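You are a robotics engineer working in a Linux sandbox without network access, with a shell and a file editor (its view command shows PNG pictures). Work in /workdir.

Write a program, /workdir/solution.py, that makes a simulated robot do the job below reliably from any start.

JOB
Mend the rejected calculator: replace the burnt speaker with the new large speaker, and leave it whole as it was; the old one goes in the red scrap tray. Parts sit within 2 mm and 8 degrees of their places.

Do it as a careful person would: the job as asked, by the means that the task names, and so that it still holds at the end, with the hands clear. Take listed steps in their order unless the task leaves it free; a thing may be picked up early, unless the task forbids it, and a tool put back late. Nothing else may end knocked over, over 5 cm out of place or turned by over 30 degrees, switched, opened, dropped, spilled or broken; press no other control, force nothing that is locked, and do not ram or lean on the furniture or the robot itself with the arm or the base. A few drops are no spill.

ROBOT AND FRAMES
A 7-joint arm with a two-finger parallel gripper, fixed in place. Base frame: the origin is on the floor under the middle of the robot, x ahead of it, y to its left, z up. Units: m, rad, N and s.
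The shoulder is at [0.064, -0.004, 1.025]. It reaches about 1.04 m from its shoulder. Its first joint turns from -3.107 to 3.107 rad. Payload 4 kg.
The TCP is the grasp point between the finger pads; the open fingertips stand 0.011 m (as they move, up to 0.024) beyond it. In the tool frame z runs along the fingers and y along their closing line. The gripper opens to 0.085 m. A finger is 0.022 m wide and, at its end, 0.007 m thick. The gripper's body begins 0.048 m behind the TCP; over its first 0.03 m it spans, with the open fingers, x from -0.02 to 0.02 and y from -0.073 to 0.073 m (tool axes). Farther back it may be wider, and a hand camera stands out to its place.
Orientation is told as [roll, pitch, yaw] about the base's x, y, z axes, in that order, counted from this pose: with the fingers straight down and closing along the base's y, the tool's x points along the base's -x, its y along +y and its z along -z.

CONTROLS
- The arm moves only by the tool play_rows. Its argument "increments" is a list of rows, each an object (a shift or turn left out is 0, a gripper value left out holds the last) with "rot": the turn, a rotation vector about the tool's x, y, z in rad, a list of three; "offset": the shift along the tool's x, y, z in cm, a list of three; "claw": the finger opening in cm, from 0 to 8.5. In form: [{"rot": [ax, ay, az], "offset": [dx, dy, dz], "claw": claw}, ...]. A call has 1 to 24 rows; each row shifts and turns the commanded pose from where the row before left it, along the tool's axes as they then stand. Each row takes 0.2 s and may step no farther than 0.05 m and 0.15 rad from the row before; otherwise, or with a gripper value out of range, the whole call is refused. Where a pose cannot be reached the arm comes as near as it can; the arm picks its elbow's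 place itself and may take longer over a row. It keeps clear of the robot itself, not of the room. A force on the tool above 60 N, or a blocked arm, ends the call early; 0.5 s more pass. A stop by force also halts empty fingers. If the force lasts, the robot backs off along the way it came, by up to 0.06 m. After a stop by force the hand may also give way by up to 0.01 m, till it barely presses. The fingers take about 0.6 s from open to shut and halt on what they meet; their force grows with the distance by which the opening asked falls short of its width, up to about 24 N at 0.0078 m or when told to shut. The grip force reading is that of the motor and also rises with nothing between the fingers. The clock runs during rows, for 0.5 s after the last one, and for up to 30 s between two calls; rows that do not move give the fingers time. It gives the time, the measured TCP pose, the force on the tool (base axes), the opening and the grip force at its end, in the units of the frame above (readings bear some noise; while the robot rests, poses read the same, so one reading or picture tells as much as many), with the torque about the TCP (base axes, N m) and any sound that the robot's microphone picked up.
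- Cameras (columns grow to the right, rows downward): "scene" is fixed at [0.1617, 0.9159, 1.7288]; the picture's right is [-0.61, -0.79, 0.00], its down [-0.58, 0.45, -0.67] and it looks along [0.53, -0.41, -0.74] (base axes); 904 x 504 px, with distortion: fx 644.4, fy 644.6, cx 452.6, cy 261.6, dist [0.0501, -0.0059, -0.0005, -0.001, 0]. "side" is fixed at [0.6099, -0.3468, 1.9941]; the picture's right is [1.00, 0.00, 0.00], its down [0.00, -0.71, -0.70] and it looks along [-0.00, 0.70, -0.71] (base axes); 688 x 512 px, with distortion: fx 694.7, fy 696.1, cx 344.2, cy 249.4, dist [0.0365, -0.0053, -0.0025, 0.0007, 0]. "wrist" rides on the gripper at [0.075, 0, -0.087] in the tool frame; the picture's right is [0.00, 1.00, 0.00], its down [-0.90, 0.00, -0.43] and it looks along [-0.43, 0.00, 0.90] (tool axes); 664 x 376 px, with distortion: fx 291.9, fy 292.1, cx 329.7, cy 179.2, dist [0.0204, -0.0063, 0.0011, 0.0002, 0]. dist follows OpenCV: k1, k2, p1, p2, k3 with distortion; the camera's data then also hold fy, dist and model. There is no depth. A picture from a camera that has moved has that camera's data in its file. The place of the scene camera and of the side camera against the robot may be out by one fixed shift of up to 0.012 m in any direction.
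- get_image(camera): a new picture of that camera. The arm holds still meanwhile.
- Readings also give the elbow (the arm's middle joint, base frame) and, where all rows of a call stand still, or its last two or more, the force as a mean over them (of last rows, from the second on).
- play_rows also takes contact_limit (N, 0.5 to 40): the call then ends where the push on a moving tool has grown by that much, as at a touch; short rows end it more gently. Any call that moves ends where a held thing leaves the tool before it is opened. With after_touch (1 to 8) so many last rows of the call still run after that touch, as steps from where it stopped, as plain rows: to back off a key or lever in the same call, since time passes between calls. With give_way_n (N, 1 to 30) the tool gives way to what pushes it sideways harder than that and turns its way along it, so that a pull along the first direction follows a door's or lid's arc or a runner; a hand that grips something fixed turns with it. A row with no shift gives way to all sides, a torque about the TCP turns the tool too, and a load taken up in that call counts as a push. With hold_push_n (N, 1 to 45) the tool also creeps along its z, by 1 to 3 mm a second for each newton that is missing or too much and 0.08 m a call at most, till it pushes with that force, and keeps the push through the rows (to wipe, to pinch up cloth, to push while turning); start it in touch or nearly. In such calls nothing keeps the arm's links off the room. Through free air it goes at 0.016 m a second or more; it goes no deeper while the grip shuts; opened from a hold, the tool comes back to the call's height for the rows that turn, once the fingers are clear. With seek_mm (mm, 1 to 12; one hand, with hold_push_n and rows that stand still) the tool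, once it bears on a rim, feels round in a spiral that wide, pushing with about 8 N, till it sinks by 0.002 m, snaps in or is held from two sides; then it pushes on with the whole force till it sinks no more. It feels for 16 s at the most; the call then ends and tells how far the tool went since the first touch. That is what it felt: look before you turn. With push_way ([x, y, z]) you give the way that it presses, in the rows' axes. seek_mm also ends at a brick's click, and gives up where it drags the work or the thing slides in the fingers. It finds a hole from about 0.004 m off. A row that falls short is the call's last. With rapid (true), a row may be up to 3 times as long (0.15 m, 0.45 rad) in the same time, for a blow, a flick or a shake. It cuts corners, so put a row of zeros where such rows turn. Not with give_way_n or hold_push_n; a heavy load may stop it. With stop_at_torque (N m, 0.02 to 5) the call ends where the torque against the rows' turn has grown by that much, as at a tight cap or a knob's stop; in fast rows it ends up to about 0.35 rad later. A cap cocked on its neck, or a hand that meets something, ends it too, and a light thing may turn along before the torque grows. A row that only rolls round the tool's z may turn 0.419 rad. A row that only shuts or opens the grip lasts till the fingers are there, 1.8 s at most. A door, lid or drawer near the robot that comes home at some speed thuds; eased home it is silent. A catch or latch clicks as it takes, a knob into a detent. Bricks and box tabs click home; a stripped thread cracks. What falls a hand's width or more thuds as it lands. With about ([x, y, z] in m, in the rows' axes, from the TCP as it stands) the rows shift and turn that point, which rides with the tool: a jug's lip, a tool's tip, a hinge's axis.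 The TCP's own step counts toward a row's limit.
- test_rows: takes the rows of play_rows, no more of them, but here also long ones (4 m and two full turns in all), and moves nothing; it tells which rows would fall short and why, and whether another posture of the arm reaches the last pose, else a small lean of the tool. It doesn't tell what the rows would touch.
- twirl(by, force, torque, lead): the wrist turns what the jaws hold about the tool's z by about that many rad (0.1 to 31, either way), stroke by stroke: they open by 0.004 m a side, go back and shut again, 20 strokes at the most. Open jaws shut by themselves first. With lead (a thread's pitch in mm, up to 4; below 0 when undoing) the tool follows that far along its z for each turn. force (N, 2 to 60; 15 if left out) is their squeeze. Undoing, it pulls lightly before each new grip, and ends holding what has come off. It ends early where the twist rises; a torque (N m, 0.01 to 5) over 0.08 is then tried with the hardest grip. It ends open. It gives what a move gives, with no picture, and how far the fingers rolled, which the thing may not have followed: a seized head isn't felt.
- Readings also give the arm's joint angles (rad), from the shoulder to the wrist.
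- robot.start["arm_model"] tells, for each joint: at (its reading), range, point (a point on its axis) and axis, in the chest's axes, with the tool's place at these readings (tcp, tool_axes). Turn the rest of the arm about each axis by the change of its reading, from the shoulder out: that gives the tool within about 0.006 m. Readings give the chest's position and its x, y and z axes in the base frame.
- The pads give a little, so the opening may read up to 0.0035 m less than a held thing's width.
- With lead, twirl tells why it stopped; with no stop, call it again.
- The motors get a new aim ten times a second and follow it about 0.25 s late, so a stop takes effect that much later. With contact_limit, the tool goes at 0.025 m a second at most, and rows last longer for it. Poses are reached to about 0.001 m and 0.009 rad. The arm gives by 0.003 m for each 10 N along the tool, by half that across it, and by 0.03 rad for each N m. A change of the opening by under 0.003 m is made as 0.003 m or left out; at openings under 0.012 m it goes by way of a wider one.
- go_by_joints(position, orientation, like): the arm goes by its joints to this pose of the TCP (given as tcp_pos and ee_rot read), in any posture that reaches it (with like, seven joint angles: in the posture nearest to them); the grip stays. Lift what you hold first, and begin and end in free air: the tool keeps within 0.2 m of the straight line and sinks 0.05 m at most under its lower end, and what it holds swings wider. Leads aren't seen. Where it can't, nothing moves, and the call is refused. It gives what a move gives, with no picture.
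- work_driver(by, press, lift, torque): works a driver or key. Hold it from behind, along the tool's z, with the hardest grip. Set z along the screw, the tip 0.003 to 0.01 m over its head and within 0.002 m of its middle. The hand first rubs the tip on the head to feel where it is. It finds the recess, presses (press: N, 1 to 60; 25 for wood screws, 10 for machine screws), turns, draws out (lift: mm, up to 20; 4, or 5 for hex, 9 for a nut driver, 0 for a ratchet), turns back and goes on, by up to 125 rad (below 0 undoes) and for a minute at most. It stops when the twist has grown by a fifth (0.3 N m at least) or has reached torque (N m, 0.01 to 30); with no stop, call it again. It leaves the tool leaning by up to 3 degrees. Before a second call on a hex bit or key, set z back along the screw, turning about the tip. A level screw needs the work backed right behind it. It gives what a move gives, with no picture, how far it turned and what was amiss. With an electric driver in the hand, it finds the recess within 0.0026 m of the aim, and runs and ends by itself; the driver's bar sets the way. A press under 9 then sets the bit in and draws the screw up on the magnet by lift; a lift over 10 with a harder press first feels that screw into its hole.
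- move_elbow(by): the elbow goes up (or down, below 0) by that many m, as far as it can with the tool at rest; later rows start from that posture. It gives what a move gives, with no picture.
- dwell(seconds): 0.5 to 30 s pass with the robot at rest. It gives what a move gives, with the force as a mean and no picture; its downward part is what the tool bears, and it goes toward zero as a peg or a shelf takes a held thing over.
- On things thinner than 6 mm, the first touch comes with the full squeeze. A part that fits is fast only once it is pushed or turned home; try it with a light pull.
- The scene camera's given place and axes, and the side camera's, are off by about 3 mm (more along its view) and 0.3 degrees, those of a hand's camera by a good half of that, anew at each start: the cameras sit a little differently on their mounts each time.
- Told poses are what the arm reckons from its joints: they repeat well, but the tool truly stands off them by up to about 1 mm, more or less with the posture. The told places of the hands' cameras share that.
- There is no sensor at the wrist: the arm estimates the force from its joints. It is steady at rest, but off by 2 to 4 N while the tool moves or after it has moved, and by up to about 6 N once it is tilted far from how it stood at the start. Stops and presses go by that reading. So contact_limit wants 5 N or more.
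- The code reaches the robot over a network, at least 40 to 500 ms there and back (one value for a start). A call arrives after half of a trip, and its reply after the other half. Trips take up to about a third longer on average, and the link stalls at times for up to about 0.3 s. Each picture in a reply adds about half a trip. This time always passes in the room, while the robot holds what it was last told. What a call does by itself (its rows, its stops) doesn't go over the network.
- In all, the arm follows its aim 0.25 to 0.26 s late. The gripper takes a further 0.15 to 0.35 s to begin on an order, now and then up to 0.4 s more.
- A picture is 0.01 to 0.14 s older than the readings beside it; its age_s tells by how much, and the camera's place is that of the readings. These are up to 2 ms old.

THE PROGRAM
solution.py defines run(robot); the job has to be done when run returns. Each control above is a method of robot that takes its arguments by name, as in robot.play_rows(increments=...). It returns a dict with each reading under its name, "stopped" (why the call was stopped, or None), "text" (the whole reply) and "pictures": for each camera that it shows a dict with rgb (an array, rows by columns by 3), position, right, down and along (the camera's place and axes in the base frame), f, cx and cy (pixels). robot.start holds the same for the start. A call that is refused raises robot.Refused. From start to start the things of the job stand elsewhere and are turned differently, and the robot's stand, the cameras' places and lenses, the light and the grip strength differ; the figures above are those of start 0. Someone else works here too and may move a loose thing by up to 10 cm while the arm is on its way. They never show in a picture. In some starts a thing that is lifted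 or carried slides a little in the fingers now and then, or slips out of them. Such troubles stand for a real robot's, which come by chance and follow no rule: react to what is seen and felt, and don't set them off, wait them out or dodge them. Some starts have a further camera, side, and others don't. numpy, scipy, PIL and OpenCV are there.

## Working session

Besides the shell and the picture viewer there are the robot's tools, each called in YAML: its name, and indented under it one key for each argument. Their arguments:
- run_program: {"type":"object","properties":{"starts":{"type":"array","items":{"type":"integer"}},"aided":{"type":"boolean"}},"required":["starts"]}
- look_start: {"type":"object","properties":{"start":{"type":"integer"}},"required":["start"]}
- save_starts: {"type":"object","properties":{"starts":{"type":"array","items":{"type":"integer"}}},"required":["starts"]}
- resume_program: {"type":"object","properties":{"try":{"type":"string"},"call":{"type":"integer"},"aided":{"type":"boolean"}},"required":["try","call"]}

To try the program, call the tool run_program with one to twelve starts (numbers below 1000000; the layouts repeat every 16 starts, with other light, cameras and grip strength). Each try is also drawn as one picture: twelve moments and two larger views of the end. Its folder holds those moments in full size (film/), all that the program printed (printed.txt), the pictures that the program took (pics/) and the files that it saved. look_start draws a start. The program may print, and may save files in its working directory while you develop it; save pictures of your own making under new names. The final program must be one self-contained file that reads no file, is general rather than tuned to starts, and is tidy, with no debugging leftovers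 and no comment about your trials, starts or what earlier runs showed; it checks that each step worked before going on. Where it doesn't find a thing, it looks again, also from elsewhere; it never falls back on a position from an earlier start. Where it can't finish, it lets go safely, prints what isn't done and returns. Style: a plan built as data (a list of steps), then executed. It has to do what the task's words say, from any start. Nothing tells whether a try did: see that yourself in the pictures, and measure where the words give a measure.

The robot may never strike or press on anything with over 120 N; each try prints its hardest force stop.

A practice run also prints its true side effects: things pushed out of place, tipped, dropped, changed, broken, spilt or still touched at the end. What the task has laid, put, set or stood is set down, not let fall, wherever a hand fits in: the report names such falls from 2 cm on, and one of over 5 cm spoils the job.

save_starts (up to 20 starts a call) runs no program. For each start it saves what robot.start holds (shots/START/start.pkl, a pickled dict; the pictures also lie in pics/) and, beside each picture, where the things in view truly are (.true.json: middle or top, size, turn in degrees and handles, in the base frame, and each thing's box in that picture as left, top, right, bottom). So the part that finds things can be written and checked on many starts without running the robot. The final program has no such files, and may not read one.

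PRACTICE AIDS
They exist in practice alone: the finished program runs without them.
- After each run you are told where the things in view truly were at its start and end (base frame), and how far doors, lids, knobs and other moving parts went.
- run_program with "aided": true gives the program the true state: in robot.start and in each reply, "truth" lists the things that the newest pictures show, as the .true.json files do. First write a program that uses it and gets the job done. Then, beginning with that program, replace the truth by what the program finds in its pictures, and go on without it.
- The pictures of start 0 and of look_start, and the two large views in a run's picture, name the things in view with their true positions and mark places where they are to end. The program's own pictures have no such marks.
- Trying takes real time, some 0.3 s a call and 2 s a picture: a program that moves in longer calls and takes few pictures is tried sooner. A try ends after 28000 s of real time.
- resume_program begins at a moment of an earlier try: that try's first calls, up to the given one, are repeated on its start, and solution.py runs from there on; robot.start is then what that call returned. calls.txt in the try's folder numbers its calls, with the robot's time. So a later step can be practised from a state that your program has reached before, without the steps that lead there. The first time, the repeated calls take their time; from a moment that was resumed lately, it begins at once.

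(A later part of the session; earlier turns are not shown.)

run_program:
  starts: [10,15,4,8,2,3]
  aided: true

```text
start 10: the program ran to its end; ended at 221 s after 169 calls; force stops 0; side effects: none; picture: runs/014_start10/film.png
truly, at the start (base frame, m): large speaker middle [0.565, 0.343, 0.767], turned -70.0 degrees; service hatch middle [0.498, 0.485, 0.804], turned -45.0 degrees; red scrap tray top [0.659, 0.272, 0.764], turned -59.0 degrees
truly, at the end (base frame, m): large speaker middle [0.499, 0.485, 0.777], turned -71.0 degrees; service hatch middle [0.498, 0.485, 0.804], turned -45.0 degrees; burnt speaker middle [0.661, 0.272, 0.771], turned -46.0 degrees; red scrap tray top [0.659, 0.272, 0.764], turned -59.0 degrees; rejected calculator middle [0.498, 0.485, 0.783], turned -45.0 degrees; marker pen middle [0.679, 0.608, 0.769], turned -39.0 degrees; hand brush middle [0.735, 0.453, 0.799], turned -42.0 degrees; scrap tray middle [0.659, 0.272, 0.772], turned -59.0 degrees; cross screwdriver middle [0.728, 0.658, 0.775], turned -49.0 degrees; pliers middle [0.781, 0.708, 0.768], turned -37.0 degrees; top drawer unit drawer middle [0.582, 0.596, 0.503], slid to 0.0 (shut 0.0, open 0.455); desk fan speed dial middle [0.508, 0.873, 0.807], turned to 0.0 degrees (shut 0.0, open 120.0); desk fan middle [0.577, 0.885, 0.959], turned -80.0 degrees; desk fan vanes middle [0.536, 0.878, 1.025], turned to 0.0 degrees (shut 0.0, open 180.0); masking tape middle [0.926, 0.531, 0.772], turned -45.0 degrees
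truly, parts that move: desk fan vanes turns from 0 (shut) to 180 (open) degrees: 0 at the start, 0 to 0 on the way, 0 at the end; desk fan speed dial turns from 0 (shut) to 120 (open) degrees: 0 at the start, 0 to 0 on the way, 0 at the end; top drawer unit drawer slides from 0 (shut) to 455 (open) mm: 0 at the start, 0 to 0 on the way, 0 at the end
.6 F(1.6,-6.2,16.5) op 16.0 42.0   snap  C(0,0,783,y0,t0) B(0,0,791,y0,t0)
145 189.4 go           -0.8   -0.3  814.6 F(1.8,-0.9,0.9) op 16.0 42.2     C(0,0,783,y0,t0) B(0,0,791,y0,t0)
146 191.0 claw28       -1.6    0.5  814.4 F(0.5,1.2,1.0) op 27.5 0.1     C(0,0,783,y0,t0) B(0,0,791,y0,t0)
147 191.9 go           -0.1    0.4  845.9 F(-0.5,0.5,-2.3) op 27.5 0.0     C(0,0,783,y0,t0) B(0,0,791,y0,t0)
148 pic B9  C(0,0,783,y0,t0) B(0,0,791,y0,t0)
149 195.5 go         -145.4  -60.4  845.5 F(1.4,1.8,0.1) op 27.5 0.1     C(0,0,783,y0,t0) H(-147,-61,768,y-90,t0)
150 pic H5  C(0,0,783,y0,t0) H(-147,-61,768,y-90,t0)
151 197.0 go         -148.0  -61.0  821.1 F(0.6,2.3,-0.5) op 27.5 0.1     C(0,0,783,y0,t0) H(-147,-61,768,y-90,t0)
152 pic H6  C(0,0,783,y0,t0) H(-147,-61,768,y-90,t0)
153 198.3 go         -147.8  -61.0  821.1 F(0.8,2.3,-0.6) op 27.5 0.0     C(0,0,783,y0,t0) H(-147,-61,768,y-90,t0)
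154 200.1 go         -146.9  -61.2  789.1 F(1.8,1.3,-0.2) op 27.5 0.0     C(0,0,783,y0,t0) H(-147,-61,768,y-90,t0)
155 201.5 claw0      -147.1  -61.1  789.4 F(1.7,1.1,-0.1) op 12.1 42.2     C(0,0,783,y0,t0) H(-147,-61,768,y-90,t0)
156 203.6 go         -147.3  -61.0  844.3 F(-0.4,2.1,-1.2) op 12.1 41.6     C(0,0,783,y0,t0) H(-147,-61,823,y-90,t0)
157 206.8 carry        -0.8    0.1  844.5 F(1.4,1.1,0.2) op 12.1 41.9     C(0,0,783,y0,t0) H(0,0,823,y0,t1)
158 208.0 go           -1.0   -0.3  837.3 F(-0.4,1.1,-0.4) op 12.1 41.7     C(0,0,783,y0,t0) H(0,0,816,y0,t1)
159 pic H7  C(0,0,783,y0,t0) H(0,0,816,y0,t1)
INHAND H 0.0 0.0008 1
160 210.3 go           -0.7   -0.3  839.1 F(0.2,0.9,0.0) op 12.1 42.0     C(0,0,783,y0,t0) H(0,0,818,y0,t1)
161 212.3 insert       -0.5    0.2  826.9 F(1.1,0.5,5.8) op 12.1 41.8     C(0,0,783,y0,t0) H(1,1,805,y0,t0)
162 pic H8  C(0,0,783,y0,t0) H(1,1,805,y0,t0)
163 213.8 press        -0.6    0.3  826.6 F(1.3,-2.7,13.1) op 12.1 42.0     C(0,0,783,y0,t0) H(1,1,805,y0,t0)
164 214.8 press        -0.6    0.3  826.4 F(1.1,-4.9,16.8) op 12.1 42.1     C(0,0,783,y0,t0) H(1,1,805,y0,t0)
165 215.9 press        -0.8   -0.1  825.5 F(0.6,-5.7,20.2) op 12.1 41.9   snap  C(0,0,783,y0,t0) H(0,0,804,y0,t0)
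166 217.8 go           -0.8   -0.1  825.5 F(0.3,3.1,0.5) op 12.1 42.1     C(0,0,783,y0,t0) H(0,0,804,y0,t0)
167 219.2 claw28       -0.8   -0.1  825.1 F(1.6,2.5,1.5) op 27.5 0.2     C(0,0,783,y0,t0) H(0,0,804,y0,t0)
168 220.1 go            0.1   -0.1  844.2 F(1.3,1.9,-0.8) op 27.5 0.1     C(0,0,783,y0,t0) H(0,0,804,y0,t0)
169 pic H9  C(0,0,783,y0,t0) H(0,0,804,y0,t0)
DONE

start 15: the program ran to its end; ended at 190 s after 175 calls; force stops 0; side effects: none; picture: runs/014_start15/film.png
truly, at the start (base frame, m): large speaker middle [0.383, 0.45, 0.767], turned 50.0 degrees; service hatch middle [0.463, 0.52, 0.804], turned -45.0 degrees; red scrap tray top [0.537, 0.359, 0.764], turned -45.0 degrees
truly, at the end (base frame, m): large speaker middle [0.463, 0.52, 0.777], turned 141.0 degrees; service hatch middle [0.463, 0.52, 0.804], turned -45.0 degrees; burnt speaker middle [0.536, 0.359, 0.771], turned -45.0 degrees; red scrap tray top [0.537, 0.359, 0.764], turned -45.0 degrees; rejected calculator middle [0.463, 0.52, 0.783], turned -45.0 degrees; scrap tray middle [0.537, 0.359, 0.772], turned -45.0 degrees; marker pen middle [0.643, 0.643, 0.769], turned -39.0 degrees; hand brush middle [0.7, 0.488, 0.799], turned -42.0 degrees; cross screwdriver middle [0.693, 0.693, 0.775], turned -49.0 degrees; pliers middle [0.746, 0.743, 0.768], turned -37.0 degrees; desk fan speed dial middle [0.473, 0.908, 0.807], turned to 0.0 degrees (shut 0.0, open 120.0); desk fan middle [0.542, 0.92, 0.959], turned -80.0 degrees; desk fan vanes middle [0.501, 0.913, 1.025], turned to 0.0 degrees (shut 0.0, open 180.0); masking tape middle [0.891, 0.566, 0.772], turned -45.0 degrees
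truly, parts that move: desk fan vanes turns from 0 (shut) to 180 (open) degrees: 0 at the start, 0 to 0 on the way, 0 at the end; desk fan speed dial turns from 0 (shut) to 120 (open) degrees: 0 at the start, 0 to 0 on the way, 0 at the end
,18.0) op 15.9 36.9   snap  C(0,0,783,y0,t0) B(0,0,791,y0,t0)
151 163.9 go           -0.5   -0.2  815.0 F(0.8,2.8,-2.1) op 15.9 36.5     C(0,0,783,y0,t0) B(0,0,791,y0,t0)
152 165.1 claw28       -0.8   -0.2  816.0 F(0.4,1.5,-1.0) op 28.1 0.0     C(0,0,783,y0,t0) B(0,0,791,y0,t0)
153 165.8 go           -0.6   -0.6  845.1 F(-0.6,0.9,-3.5) op 28.1 0.0     C(0,0,783,y0,t0) B(0,0,791,y0,t0)
154 pic B9  C(0,0,783,y0,t0) B(0,0,791,y0,t0)
155 168.9 go         -146.7  -59.3  846.9 F(-0.4,1.6,-1.1) op 28.1 0.2     C(0,0,783,y0,t0) H(-147,-59,768,y-90,t0)
156 pic H5  C(0,0,783,y0,t0) H(-147,-59,768,y-90,t0)
157 169.8 go         -147.7  -59.0  822.0 F(0.4,0.8,-1.1) op 28.1 0.1     C(0,0,783,y0,t0) H(-147,-57,768,y-90,t0)
158 pic H6  C(0,0,783,y0,t0) H(-148,-50,768,y-90,t0)
159 170.8 go         -147.7  -50.7  820.7 F(-0.0,1.1,-0.9) op 28.1 0.1     C(0,0,783,y0,t0) H(-157,1,768,y-91,t0)
160 173.2 go         -157.3    1.5  790.1 F(-0.9,1.3,-1.4) op 28.1 0.0     C(0,0,783,y0,t0) H(-157,1,768,y-91,t0)
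161 174.5 claw0      -157.4    1.4  790.2 F(-0.7,1.6,-1.3) op 12.0 36.9     C(0,0,783,y0,t0) H(-158,2,768,y-90,t0)
162 175.7 go         -157.0    1.6  846.2 F(-1.1,0.8,-2.6) op 12.0 36.9     C(0,0,783,y0,t0) H(-157,1,824,y-90,t0)
163 178.7 carry         0.3   -0.3  845.9 F(-0.6,1.5,-1.1) op 12.0 36.9     C(0,0,783,y0,t0) H(-1,-1,824,y0,t0)
164 179.7 go           -0.1   -0.0  838.5 F(-0.4,0.4,-1.4) op 12.0 36.6     C(0,0,783,y0,t0) H(-1,-1,816,y0,t0)
165 pic H7  C(0,0,783,y0,t0) H(-1,-1,816,y0,t0)
INHAND H 0.0007 0.002 0
166 180.7 go            0.3   -0.1  840.5 F(0.4,0.0,-1.3) op 12.0 37.0     C(0,0,783,y0,t0) H(0,0,818,y0,t0)
167 182.5 insert        0.1    0.4  827.2 F(0.9,-0.6,3.1) op 12.0 37.2     C(0,0,783,y0,t0) H(0,0,805,y0,t0)
168 pic H8  C(0,0,783,y0,t0) H(0,0,805,y0,t0)
169 183.6 press         0.1    0.4  827.1 F(1.3,-4.1,11.3) op 12.0 37.1     C(0,0,783,y0,t0) H(0,0,805,y0,t0)
170 184.3 press         0.1    0.6  827.0 F(1.7,-5.7,15.5) op 12.0 37.0     C(0,0,783,y0,t0) H(0,0,805,y0,t0)
171 185.1 press         0.2    0.4  826.1 F(2.1,-7.5,18.9) op 12.0 36.2   snap  C(0,0,783,y0,t0) H(0,0,804,y0,t0)
172 186.8 go            0.6    0.3  826.8 F(0.7,0.6,-4.4) op 12.0 37.0     C(0,0,783,y0,t0) H(0,0,805,y0,t0)
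173 188.6 claw28        0.6    0.1  826.9 F(1.0,0.1,-0.1) op 28.1 0.1     C(0,0,783,y0,t0) H(0,0,804,y0,t0)
174 189.4 go           -0.0    0.1  845.9 F(-0.6,1.0,-0.1) op 28.1 0.1     C(0,0,783,y0,t0) H(0,0,804,y0,t0)
175 pic H9  C(0,0,783,y0,t0) H(0,0,804,y0,t0)
DONE

start 4: the program ran to its end; ended at 204 s after 169 calls; force stops 0; side effects: none; picture: runs/014_start4/film.png
truly, at the start (base frame, m): large speaker middle [0.539, 0.33, 0.767], turned 27.0 degrees; service hatch middle [0.463, 0.52, 0.804], turned -45.0 degrees; red scrap tray top [0.614, 0.412, 0.764], turned -90.0 degrees
truly, at the end (base frame, m): large speaker middle [0.462, 0.52, 0.777], turned 27.0 degrees; service hatch middle [0.463, 0.52, 0.804], turned -45.0 degrees; burnt speaker middle [0.614, 0.412, 0.771], turned -45.0 degrees; red scrap tray top [0.614, 0.413, 0.764], turned -90.0 degrees; rejected calculator middle [0.463, 0.52, 0.783], turned -45.0 degrees; scrap tray middle [0.614, 0.413, 0.772], turned -90.0 degrees; marker pen middle [0.643, 0.644, 0.769], turned -39.0 degrees; hand brush middle [0.7, 0.488, 0.799], turned -42.0 degrees; cross screwdriver middle [0.693, 0.693, 0.775], turned -49.0 degrees; pliers middle [0.745, 0.743, 0.768], turned -37.0 degrees; desk fan speed dial middle [0.473, 0.908, 0.807], turned to 0.0 degrees (shut 0.0, open 120.0); desk fan middle [0.542, 0.92, 0.959], turned -80.0 degrees; desk fan vanes middle [0.501, 0.913, 1.025], turned to 0.0 degrees (shut 0.0, open 180.0); masking tape middle [0.891, 0.566, 0.772], turned -45.0 degrees
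truly, parts that move: desk fan vanes turns from 0 (shut) to 180 (open) degrees: 0 at the start, 0 to 0 on the way, 0 at the end; desk fan speed dial turns from 0 (shut) to 120 (open) degrees: 0 at the start, 0 to 0 on the way, 0 at the end
5 177.4 go            0.4   -0.9  813.7 F(-1.7,1.7,1.3) op 16.0 32.6     C(0,0,783,y0,t0) B(0,0,791,y0,t0)
146 178.7 claw28       -0.4   -1.6  813.4 F(-0.3,0.1,0.8) op 28.2 0.2     C(-1,-1,783,y0,t0) B(-1,-1,791,y0,t0)
147 179.6 go            0.7   -1.8  844.5 F(-0.8,-0.1,-1.0) op 28.2 0.0     C(-1,-1,783,y0,t0) B(-1,-1,791,y0,t0)
148 pic B9  C(-1,-1,783,y0,t0) B(-1,-1,791,y0,t0)
149 183.0 go         -144.5  -61.4  845.1 F(-1.2,0.8,-1.3) op 28.2 0.1     C(-1,-1,783,y0,t0) H(-146,-59,768,y-90,t0)
150 pic H5  C(-1,-1,783,y0,t0) H(-146,-59,768,y-90,t0)
151 184.3 go         -144.5  -60.8  820.0 F(-1.3,1.9,-0.7) op 28.2 0.1     C(-1,-1,783,y0,t0) H(-146,-59,768,y-90,t0)
152 pic H6  C(-1,-1,783,y0,t0) H(-146,-59,768,y-90,t0)
153 185.5 go         -144.8  -60.7  819.8 F(-1.4,1.8,-0.8) op 28.2 0.0     C(-1,-1,783,y0,t0) H(-146,-59,768,y-90,t0)
154 187.2 go         -144.3  -61.0  788.1 F(-1.7,1.3,-0.2) op 28.2 0.2     C(-1,-1,783,y0,t0) H(-146,-59,768,y-90,t0)
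155 188.5 claw0      -144.3  -60.9  788.3 F(-2.5,1.8,-0.1) op 12.2 32.9     C(-1,-1,783,y0,t0) H(-145,-60,768,y-90,t0)
156 189.8 go         -144.2  -61.3  844.6 F(-0.2,0.2,-1.7) op 12.2 32.6     C(-1,-1,783,y0,t0) H(-145,-60,824,y-90,t0)
157 192.9 carry         0.4   -2.0  844.2 F(-1.8,0.8,-2.3) op 12.2 33.0     C(-1,-1,783,y0,t0) H(-1,-1,824,y0,t0)
158 194.0 go            0.7   -2.0  837.1 F(0.1,0.9,-1.3) op 12.2 32.6     C(-1,-1,783,y0,t0) H(0,-1,817,y0,t0)
159 pic H7  C(-1,-1,783,y0,t0) H(0,-1,817,y0,t0)
INHAND H -0.0007 -0.0004 0
160 195.3 go            0.7   -1.8  837.2 F(0.1,0.8,-1.4) op 12.2 32.7     C(-1,-1,783,y0,t0) H(0,-1,817,y0,t0)
161 197.2 insert        0.3   -1.0  825.3 F(-0.4,0.2,4.5) op 12.2 32.9     C(-1,-1,783,y0,t0) H(-1,-1,805,y0,t0)
162 pic H8  C(-1,-1,783,y0,t0) H(-1,-1,805,y0,t0)
163 198.6 press         0.3   -0.8  825.2 F(-0.4,-1.4,12.4) op 12.2 32.8     C(-1,-1,783,y0,t0) H(-1,-1,805,y0,t0)
164 199.4 press         0.4   -0.6  825.1 F(-0.1,-3.5,16.4) op 12.2 32.5     C(-1,-1,783,y0,t0) H(-1,1,805,y0,t0)
165 200.3 press         0.6   -1.1  824.0 F(0.8,-5.8,19.5) op 12.2 32.8   snap  C(0,0,783,y0,t0) H(0,0,804,y0,t0)
166 201.4 go            0.7   -1.1  824.1 F(-0.8,3.0,0.7) op 12.2 32.6     C(0,0,783,y0,t0) H(0,0,804,y0,t0)
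167 202.8 claw28        0.6   -1.6  823.1 F(0.3,0.8,-1.0) op 28.2 0.1     C(0,0,783,y0,t0) H(0,0,804,y0,t0)
168 203.7 go            0.6   -2.1  843.7 F(-0.8,1.1,-1.1) op 28.2 0.0     C(0,0,783,y0,t0) H(0,0,804,y0,t0)
169 pic H9  C(0,0,783,y0,t0) H(0,0,804,y0,t0)
DONE

start 8: the program ran to its end; ended at 196 s after 169 calls; force stops 0; side effects: none; picture: runs/014_start8/film.png
truly, at the start (base frame, m): large speaker middle [0.543, 0.316, 0.767], turned -105.0 degrees; service hatch middle [0.428, 0.414, 0.804], turned -45.0 degrees; red scrap tray top [0.62, 0.235, 0.764], turned -26.0 degrees; scrap tray middle [0.62, 0.235, 0.772], turned -26.0 degrees
truly, at the end (base frame, m): large speaker middle [0.428, 0.414, 0.777], turned -105.0 degrees; service hatch middle [0.427, 0.414, 0.804], turned -45.0 degrees; burnt speaker middle [0.618, 0.234, 0.771], turned -45.0 degrees; red scrap tray top [0.62, 0.235, 0.764], turned -26.0 degrees; rejected calculator middle [0.427, 0.414, 0.783], turned -45.0 degrees; marker pen middle [0.608, 0.538, 0.769], turned -39.0 degrees; hand brush middle [0.665, 0.382, 0.799], turned -42.0 degrees; scrap tray middle [0.62, 0.235, 0.772], turned -26.0 degrees; cross screwdriver middle [0.657, 0.587, 0.775], turned -49.0 degrees; pliers middle [0.71, 0.637, 0.768], turned -37.0 degrees; top drawer unit drawer middle [0.511, 0.525, 0.503], slid to 0.0 (shut 0.0, open 0.455); desk fan speed dial middle [0.437, 0.802, 0.807], turned to 0.0 degrees (shut 0.0, open 120.0); desk fan middle [0.507, 0.814, 0.959], turned -80.0 degrees; masking tape middle [0.855, 0.46, 0.772], turned -45.0 degrees; desk fan vanes middle [0.466, 0.807, 1.025], turned to 0.0 degrees (shut 0.0, open 180.0)
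truly, parts that move: desk fan vanes turns from 0 (shut) to 180 (open) degrees: 0 at the start, 0 to 0 on the way, 0 at the end; desk fan speed dial turns from 0 (shut) to 120 (open) degrees: 0 at the start, 0 to 0 on the way, 0 at the end; top drawer unit drawer slides from 0 (shut) to 455 (open) mm: 0 at the start, 0 to 0 on the way, 0 at the end
812.7 F(-0.6,-7.1,17.6) op 16.0 33.6   snap  C(-1,-1,783,y0,t0) B(-1,-1,791,y0,t0)
146 171.6 go           -1.6   -0.3  812.8 F(-1.1,-3.3,4.3) op 16.0 34.2     C(-1,-1,783,y0,t0) B(-1,-1,791,y0,t0)
147 172.7 claw28       -1.9   -0.5  812.5 F(-0.7,-0.8,0.6) op 28.0 0.0     C(-1,-1,783,y0,t0) B(-1,-1,791,y0,t0)
148 173.6 go            1.4   -0.8  844.1 F(-2.5,-1.4,0.3) op 28.0 0.0     C(-1,-1,783,y0,t0) B(-1,-1,791,y0,t0)
149 pic B9  C(-1,-1,783,y0,t0) B(-1,-1,791,y0,t0)
150 177.0 go         -145.5  -60.8  844.6 F(-2.6,-0.8,0.5) op 28.0 0.0     C(-1,-1,783,y0,t0) H(-144,-59,768,y-90,t0)
151 pic H5  C(-1,-1,783,y0,t0) H(-144,-59,768,y-90,t0)
152 178.1 go         -143.5  -59.3  818.9 F(-2.1,-1.1,0.3) op 28.0 0.1     C(-1,-1,783,y0,t0) H(-144,-59,768,y-90,t0)
153 pic H6  C(-1,-1,783,y0,t0) H(-144,-59,768,y-90,t0)
154 179.2 go         -143.5  -59.5  819.2 F(-2.1,-1.2,0.3) op 28.0 0.1     C(-1,-1,783,y0,t0) H(-144,-59,768,y-90,t0)
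155 180.9 go         -143.2  -60.3  787.4 F(-1.3,-1.5,0.8) op 28.0 0.0     C(-1,-1,783,y0,t0) H(-144,-59,768,y-90,t0)
156 182.2 claw0      -143.3  -60.3  787.7 F(-0.8,0.4,0.3) op 12.0 34.0     C(-1,-1,783,y0,t0) H(-142,-59,768,y-90,t0)
157 183.4 go         -143.7  -60.2  844.9 F(-2.3,-1.9,-1.4) op 12.0 33.9     C(-1,-1,783,y0,t0) H(-142,-59,825,y-90,t0)
158 186.6 carry         0.0   -0.3  844.1 F(-2.2,-2.2,1.2) op 12.0 33.6     C(-1,-1,783,y0,t0) H(-1,-1,824,y0,t0)
159 187.7 go            0.6   -0.6  837.1 F(-2.8,-2.6,0.7) op 12.0 33.8     C(-1,-1,783,y0,t0) H(1,-1,817,y0,t0)
160 pic H7  C(-1,-1,783,y0,t0) H(1,-1,817,y0,t0)
INHAND H -0.0014 -0.0004 0
161 189.0 go           -0.8   -0.9  835.5 F(-2.5,-2.2,0.3) op 12.0 33.6     C(-1,-1,783,y0,t0) H(-1,-1,816,y0,t0)
162 190.9 insert       -0.6   -0.3  824.8 F(-2.1,-1.4,7.8) op 12.0 33.8     C(-1,-1,783,y0,t0) H(-1,-1,805,y0,t0)
163 pic H8  C(-1,-1,783,y0,t0) H(-1,-1,805,y0,t0)
164 192.2 press        -0.6    0.1  824.5 F(-2.3,-3.3,17.1) op 12.0 33.5     C(-1,-1,783,y0,t0) H(-1,-1,805,y0,t0)
165 193.0 press        -0.4   -0.2  823.8 F(0.1,-5.1,20.3) op 12.0 33.3   snap  C(-1,-1,783,y0,t0) H(-1,-1,804,y0,t0)
166 194.1 go           -0.4   -0.2  823.8 F(0.2,0.4,2.4) op 12.0 33.9     C(-1,-1,783,y0,t0) H(-1,-1,804,y0,t0)
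167 195.3 claw28       -0.6   -1.1  822.9 F(-2.9,-0.4,2.0) op 28.0 0.0     C(-1,-1,783,y0,t0) H(-1,-1,804,y0,t0)
168 196.2 go            1.0   -0.7  844.1 F(-1.1,-2.3,0.6) op 28.0 0.1     C(-1,-1,783,y0,t0) H(-1,-1,804,y0,t0)
169 pic H9  C(-1,-1,783,y0,t0) H(-1,-1,804,y0,t0)
DONE

start 2: the program ran to its end; ended at 176 s after 172 calls; force stops 0; side effects: none; picture: runs/014_start2/film.png
truly, at the start (base frame, m): large speaker middle [0.486, 0.338, 0.767], turned 91.0 degrees; service hatch middle [0.428, 0.485, 0.804], turned -45.0 degrees; red scrap tray top [0.597, 0.293, 0.764], turned -54.0 degrees; rejected calculator middle [0.428, 0.485, 0.783], turned -45.0 degrees
truly, at the end (base frame, m): large speaker middle [0.428, 0.485, 0.777], turned 91.0 degrees; service hatch middle [0.428, 0.485, 0.804], turned -45.0 degrees; burnt speaker middle [0.598, 0.293, 0.771], turned -45.0 degrees; red scrap tray top [0.597, 0.293, 0.764], turned -54.0 degrees; rejected calculator middle [0.428, 0.485, 0.783], turned -45.0 degrees; marker pen middle [0.608, 0.608, 0.769], turned -39.0 degrees; scrap tray middle [0.597, 0.293, 0.772], turned -54.0 degrees; hand brush middle [0.665, 0.453, 0.799], turned -42.0 degrees; cross screwdriver middle [0.657, 0.658, 0.775], turned -49.0 degrees; pliers middle [0.71, 0.708, 0.768], turned -37.0 degrees; top drawer unit drawer middle [0.511, 0.596, 0.503], slid to 0.0 (shut 0.0, open 0.455); desk fan speed dial middle [0.437, 0.873, 0.807], turned to 0.0 degrees (shut 0.0, open 120.0); desk fan middle [0.506, 0.885, 0.959], turned -80.0 degrees; desk fan vanes middle [0.466, 0.878, 1.025], turned to 0.0 degrees (shut 0.0, open 180.0); masking tape middle [0.855, 0.531, 0.772], turned -45.0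 degrees
truly, parts that move: desk fan vanes turns from 0 (shut) to 180 (open) degrees: 0 at the start, 0 to 0 on the way, 0 at the end; desk fan speed dial turns from 0 (shut) to 120 (open) degrees: 0 at the start, 0 to 0 on the way, 0 at the end; top drawer unit drawer slides from 0 (shut) to 455 (open) mm: 0 at the start, 0 to 0 on the way, 0 at the end
.4,-7.6,19.2) op 16.0 30.7     C(0,0,783,y0,t0) B(0,0,792,y0,t0)
148 152.8 press         0.9   -0.5  813.1 F(2.7,-8.8,23.0) op 16.0 30.8   snap  C(0,0,783,y0,t0) B(0,0,791,y0,t0)
149 153.8 go            0.9   -0.5  813.2 F(1.4,-0.7,1.5) op 16.0 30.7     C(0,0,783,y0,t0) B(0,0,791,y0,t0)
150 154.9 claw28        0.9   -0.5  813.2 F(1.1,-0.1,1.5) op 27.9 0.0     C(0,0,783,y0,t0) B(0,0,791,y0,t0)
151 155.7 go           -0.2   -0.5  845.6 F(0.2,0.2,-1.0) op 27.9 0.0     C(0,0,783,y0,t0) B(0,0,791,y0,t0)
152 pic B9  C(0,0,783,y0,t0) B(0,0,791,y0,t0)
153 158.9 go         -146.0  -60.6  844.9 F(0.4,0.5,-0.2) op 27.9 0.0     C(0,0,783,y0,t0) H(-146,-60,768,y-90,t0)
154 pic H5  C(0,0,783,y0,t0) H(-146,-60,768,y-90,t0)
155 159.8 go         -146.3  -59.9  820.8 F(0.4,1.3,-0.1) op 27.9 0.0     C(0,0,783,y0,t0) H(-146,-60,768,y-90,t0)
156 pic H6  C(0,0,783,y0,t0) H(-146,-60,768,y-90,t0)
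157 160.6 go         -146.4  -60.0  819.9 F(0.2,1.6,0.3) op 27.9 0.1     C(0,0,783,y0,t0) H(-146,-60,768,y-90,t0)
158 162.2 go         -146.7  -60.2  788.1 F(1.8,0.1,1.7) op 27.9 0.1     C(0,0,783,y0,t0) H(-146,-60,768,y-90,t0)
159 163.6 claw0      -146.7  -60.3  788.3 F(2.1,-0.1,1.7) op 12.0 30.5     C(0,0,783,y0,t0) H(-147,-61,768,y-90,t0)
160 164.7 go         -146.4  -60.1  844.4 F(0.1,0.4,-0.8) op 12.0 30.7     C(0,0,783,y0,t0) H(-147,-61,824,y-90,t0)
161 167.7 carry         0.3    0.6  845.0 F(-0.9,0.5,0.4) op 12.0 31.0     C(0,0,783,y0,t0) H(1,1,825,y0,t0)
162 168.6 go            0.4    0.4  837.6 F(0.4,0.1,-0.4) op 12.0 30.8     C(0,0,783,y0,t0) H(1,1,817,y0,t0)
163 pic H7  C(0,0,783,y0,t0) H(1,1,817,y0,t0)
INHAND H -0.0007 0.0001 0
164 169.7 go           -0.3   -0.4  837.5 F(0.4,0.7,-0.8) op 12.0 30.6     C(0,0,783,y0,t0) H(0,0,817,y0,t0)
165 171.4 insert       -0.1   -0.1  825.6 F(0.4,-1.3,7.1) op 12.0 30.7     C(0,0,783,y0,t0) H(0,0,805,y0,t0)
166 pic H8  C(0,0,783,y0,t0) H(0,0,805,y0,t0)
167 172.5 press        -0.1   -0.0  825.5 F(1.1,-5.2,16.5) op 12.0 31.2     C(0,0,783,y0,t0) H(0,0,805,y0,t0)
168 173.3 press        -0.1   -0.3  824.6 F(1.7,-8.1,21.8) op 12.0 30.6   snap  C(0,0,783,y0,t0) H(0,0,804,y0,t0)
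169 174.2 go           -0.1   -0.5  824.3 F(0.9,-1.6,1.6) op 12.0 30.8     C(0,0,783,y0,t0) H(0,0,804,y0,t0)
170 175.4 claw28       -0.7    0.1  824.2 F(-0.2,0.5,0.2) op 27.9 0.1     C(0,0,783,y0,t0) H(0,0,804,y0,t0)
171 176.2 go            0.3   -0.1  844.4 F(0.7,0.4,-1.4) op 27.9 0.0     C(0,0,783,y0,t0) H(0,0,804,y0,t0)
172 pic H9  C(0,0,783,y0,t0) H(0,0,804,y0,t0)
DONE

start 3: the program ran to its end; ended at 195 s after 170 calls; force stops 0; side effects: none; picture: runs/014_start3/film.png
truly, at the start (base frame, m): large speaker middle [0.562, 0.314, 0.767], turned 135.0 degrees; service hatch middle [0.498, 0.485, 0.804], turned -45.0 degrees; red scrap tray top [0.709, 0.288, 0.764], turned -33.0 degrees; rejected calculator middle [0.498, 0.485, 0.783], turned -45.0 degrees
truly, at the end (base frame, m): large speaker middle [0.498, 0.484, 0.777], turned 134.0 degrees; service hatch middle [0.499, 0.485, 0.804], turned -45.0 degrees; burnt speaker middle [0.709, 0.287, 0.771], turned -45.0 degrees; red scrap tray top [0.709, 0.288, 0.764], turned -33.0 degrees; rejected calculator middle [0.499, 0.485, 0.783], turned -45.0 degrees; marker pen middle [0.679, 0.608, 0.769], turned -39.0 degrees; hand brush middle [0.735, 0.453, 0.799], turned -42.0 degrees; cross screwdriver middle [0.728, 0.658, 0.775], turned -49.0 degrees; scrap tray middle [0.709, 0.288, 0.772], turned -33.0 degrees; pliers middle [0.781, 0.708, 0.768], turned -37.0 degrees; desk fan speed dial middle [0.508, 0.873, 0.807], turned to 0.0 degrees (shut 0.0, open 120.0); desk fan middle [0.577, 0.885, 0.959], turned -80.0 degrees; desk fan vanes middle [0.536, 0.878, 1.025], turned to 0.0 degrees (shut 0.0, open 180.0); masking tape middle [0.926, 0.531, 0.772], turned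 -45.0 degrees
truly, parts that move: desk fan vanes turns from 0 (shut) to 180 (open) degrees: 0 at the start, 0 to 0 on the way, 0 at the end; desk fan speed dial turns from 0 (shut) to 120 (open) degrees: 0 at the start, 0 to 0 on the way, 0 at the end
1.0,-6.4,16.4) op 16.1 32.0   snap  C(1,1,783,y0,t0) B(1,1,791,y0,t0)
146 169.6 go           -0.4    0.5  813.7 F(0.0,-1.6,4.5) op 16.1 32.1     C(1,1,783,y0,t0) B(1,1,791,y0,t0)
147 170.9 claw28       -0.4    0.7  813.2 F(-0.0,0.4,3.4) op 27.6 0.2     C(1,1,783,y0,t0) B(1,1,791,y0,t0)
148 171.7 go            1.0    0.0  843.2 F(-0.3,1.3,-0.5) op 28.1 0.1     C(1,1,783,y0,t0) B(1,1,791,y0,t0)
149 pic B9  C(1,1,783,y0,t0) B(1,1,791,y0,t0)
150 175.0 go         -145.5  -59.1  843.1 F(0.1,0.2,0.8) op 28.1 0.0     C(1,1,783,y0,t0) H(-146,-59,768,y-90,t0)
151 pic H5  C(1,1,783,y0,t0) H(-146,-59,768,y-90,t0)
152 176.3 go         -145.1  -59.3  817.9 F(-0.0,0.3,1.4) op 28.1 0.2     C(1,1,783,y0,t0) H(-146,-59,768,y-90,t0)
153 pic H6  C(1,1,783,y0,t0) H(-146,-59,768,y-90,t0)
154 177.3 go         -145.2  -58.9  818.4 F(-0.1,0.5,1.6) op 28.1 0.1     C(1,1,783,y0,t0) H(-146,-59,768,y-90,t0)
155 179.0 go         -145.2  -58.1  787.9 F(-2.6,1.8,4.1) op 28.1 0.1     C(1,1,783,y0,t0) H(-146,-59,768,y-90,t0)
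156 180.2 claw0      -146.9  -58.5  788.8 F(-3.1,0.1,5.2) op 12.0 32.4     C(1,1,783,y0,t0) H(-147,-59,768,y-90,t0)
157 181.5 go         -145.0  -59.1  842.9 F(-0.5,2.9,0.2) op 12.0 31.8     C(1,1,783,y0,t0) H(-145,-60,822,y-90,t0)
158 184.7 carry         0.6    0.2  843.8 F(-0.1,0.5,0.9) op 12.0 31.2     C(1,1,783,y0,t0) H(1,0,817,y0,t0)
159 185.7 go            0.5    0.5  836.6 F(-0.9,2.1,0.5) op 12.0 31.4     C(1,1,783,y0,t0) H(1,1,809,y0,t0)
160 pic H7  C(1,1,783,y0,t0) H(1,1,809,y0,t0)
INHAND H 0.0 0.0071 0
161 187.0 go            0.1    0.4  843.8 F(-0.7,2.3,0.5) op 12.0 31.9     C(1,1,783,y0,t0) H(1,1,817,y0,t0)
162 188.8 insert        0.2    0.8  832.1 F(0.1,1.3,7.0) op 12.0 32.2     C(1,1,783,y0,t0) H(1,1,805,y0,t0)
163 pic H8  C(1,1,783,y0,t0) H(1,1,805,y0,t0)
164 190.1 press         0.1    0.8  832.0 F(0.2,-2.5,15.1) op 12.0 31.6     C(1,1,783,y0,t0) H(1,1,805,y0,t0)
165 191.0 press         0.2    0.9  831.8 F(-0.2,-4.5,19.0) op 12.0 31.7     C(1,1,783,y0,t0) H(1,1,805,y0,t0)
166 191.8 press         0.3    0.6  831.2 F(0.4,-7.7,22.5) op 12.0 32.0   snap  C(1,1,783,y0,t0) H(1,1,804,y0,t0)
167 192.9 go            0.3    0.6  831.2 F(-0.2,0.8,2.1) op 12.0 31.7     C(1,1,783,y0,t0) H(1,1,804,y0,t0)
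168 194.1 claw28        0.6    0.7  830.4 F(-0.4,0.8,-0.1) op 28.1 0.1     C(1,1,783,y0,t0) H(1,1,804,y0,t0)
169 195.0 go            0.3   -0.1  843.3 F(-1.4,0.4,1.0) op 28.1 0.0     C(1,1,783,y0,t0) H(1,1,804,y0,t0)
170 pic H9  C(1,1,783,y0,t0) H(1,1,804,y0,t0)
DONE
```

```bash
cd /workdir && grep -H -E "MOVED|INHAND|LOST|NOT IN|CASE" runs/014_*/printed.txt | cut -c1-150; grep -H -A1 joints runs/014_*/printed.txt | cut -c1-140; sed -n 1,200p runs/014_start3/printed.txt | grep -E "carry" | cut -c1-130
```

```text
runs/014_start10/printed.txt:INHAND R 0.0014 -0.0007 0
runs/014_start10/printed.txt:INHAND B -0.0007 0.0009 0
runs/014_start10/printed.txt:INHAND H 0.0 0.0008 1
runs/014_start15/printed.txt:INHAND R -0.0014 0.0026 1
runs/014_start15/printed.txt:INHAND B -0.0007 0.0017 0
runs/014_start15/printed.txt:INHAND H 0.0007 0.002 0
runs/014_start2/printed.txt:INHAND R 0.0007 -0.0 0
runs/014_start2/printed.txt:INHAND B 0.0014 0.0001 0
runs/014_start2/printed.txt:INHAND H -0.0007 0.0001 0
runs/014_start3/printed.txt:INHAND R -0.0014 -0.0009 1
runs/014_start3/printed.txt:INHAND B -0.0014 0.0002 1
runs/014_start3/printed.txt:INHAND H 0.0 0.0071 0
runs/014_start4/printed.txt:INHAND R 0.0007 -0.0001 1
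runs/014_start4/printed.txt:INHAND B -0.0014 0.0001 0
runs/014_start4/printed.txt:INHAND H -0.0007 -0.0004 0
runs/014_start8/printed.txt:INHAND R -0.0021 -0.0008 0
runs/014_start8/printed.txt:INHAND B -0.0028 -0.0007 0
runs/014_start8/printed.txt:INHAND H -0.0014 -0.0004 0
runs/014_start10/printed.txt:  1   5.7 joints       20.6  -20.2  999.9 F(1.2,1.1,0.8) op 85.2 0.0     C(0,0,783,y0,t0)
runs/014_start10/printed.txt-[0.867, 0.86, 0.199, 0.682, -0.148, 1.609, 1.613]
--
runs/014_start15/printed.txt:  1   5.2 joints       19.6  -19.9 1000.2 F(-0.4,-0.1,-1.5) op 85.3 0.0     C(0,0,783,y0,t0)
runs/014_start15/printed.txt-[0.953, 0.873, 0.227, 0.658, -0.171, 1.625, 1.546]
--
runs/014_start2/printed.txt:  1   2.4 joints       20.1  -19.8 1000.2 F(-0.3,-0.3,0.6) op 85.2 0.2     C(0,0,783,y0,t0)
runs/014_start2/printed.txt-[0.885, 0.712, -0.01, 0.967, 0.007, 1.464, 1.464]
--
runs/014_start3/printed.txt:  1   2.9 joints       20.2  -19.9 1000.0 F(-0.6,-0.1,0.1) op 85.2 0.1     C(0,0,783,y0,t0)
runs/014_start3/printed.txt-[0.86, 0.862, 0.185, 0.677, -0.143, 1.616, 1.616]
--
runs/014_start4/printed.txt:  1   4.7 joints       19.3  -20.0  999.9 F(-2.3,1.3,-1.1) op 85.1 0.1     C(0,0,783,y0,t0)
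runs/014_start4/printed.txt-[0.944, 0.866, 0.201, 0.67, -0.154, 1.613, 1.536]
--
runs/014_start8/printed.txt:  1   4.3 joints       19.9  -20.0 1000.2 F(-2.1,0.6,0.6) op 85.1 0.1     C(0,0,783,y0,t0)
runs/014_start8/printed.txt-[0.637, 0.592, -0.309, 1.218, 0.173, 1.354, 1.424]
 27  36.7 carry      -145.3  -59.5  843.2 F(-1.1,-0.5,0.3) op 12.0 31.5     C(1,1,783,y0,t0) H(-146,-59,823,y-90,t1)
 50  61.1 carry      -211.4  -65.4  842.6 F(-1.1,1.5,0.4) op 16.1 31.8     C(1,1,783,y0,t0) B(-211,-66,820,y-90,t1)
 72  85.9 carry      -264.3  -80.9  843.1 F(-1.6,1.1,1.2) op 28.1 32.5     C(1,1,783,y0,t0) R(-264,-82,823,y-90,t1)
 87 104.3 carry       288.3    9.4  844.2 F(0.4,0.8,0.8) op 18.0 31.3     C(1,1,783,y0,t0) O(288,9,822,y-1,t0)
104 121.4 carry         0.9    0.9  843.6 F(0.2,1.5,1.3) op 18.0 31.6     C(1,1,783,y0,t0) N(1,1,821,y179,t0)
120 141.1 carry         0.7    0.1  843.2 F(0.1,0.4,2.8) op 28.1 31.4     C(1,1,783,y0,t0) R(1,0,823,y0,t1)
139 163.1 carry         0.3   -0.3  843.6 F(-0.5,1.1,1.3) op 16.1 31.8     C(1,-1,783,y0,t0) B(1,0,821,y0,t1)
158 184.7 carry         0.6    0.2  843.8 F(-0.1,0.5,0.9) op 12.0 31.2     C(1,1,783,y0,t0) H(1,0,817,y0,t0)
```

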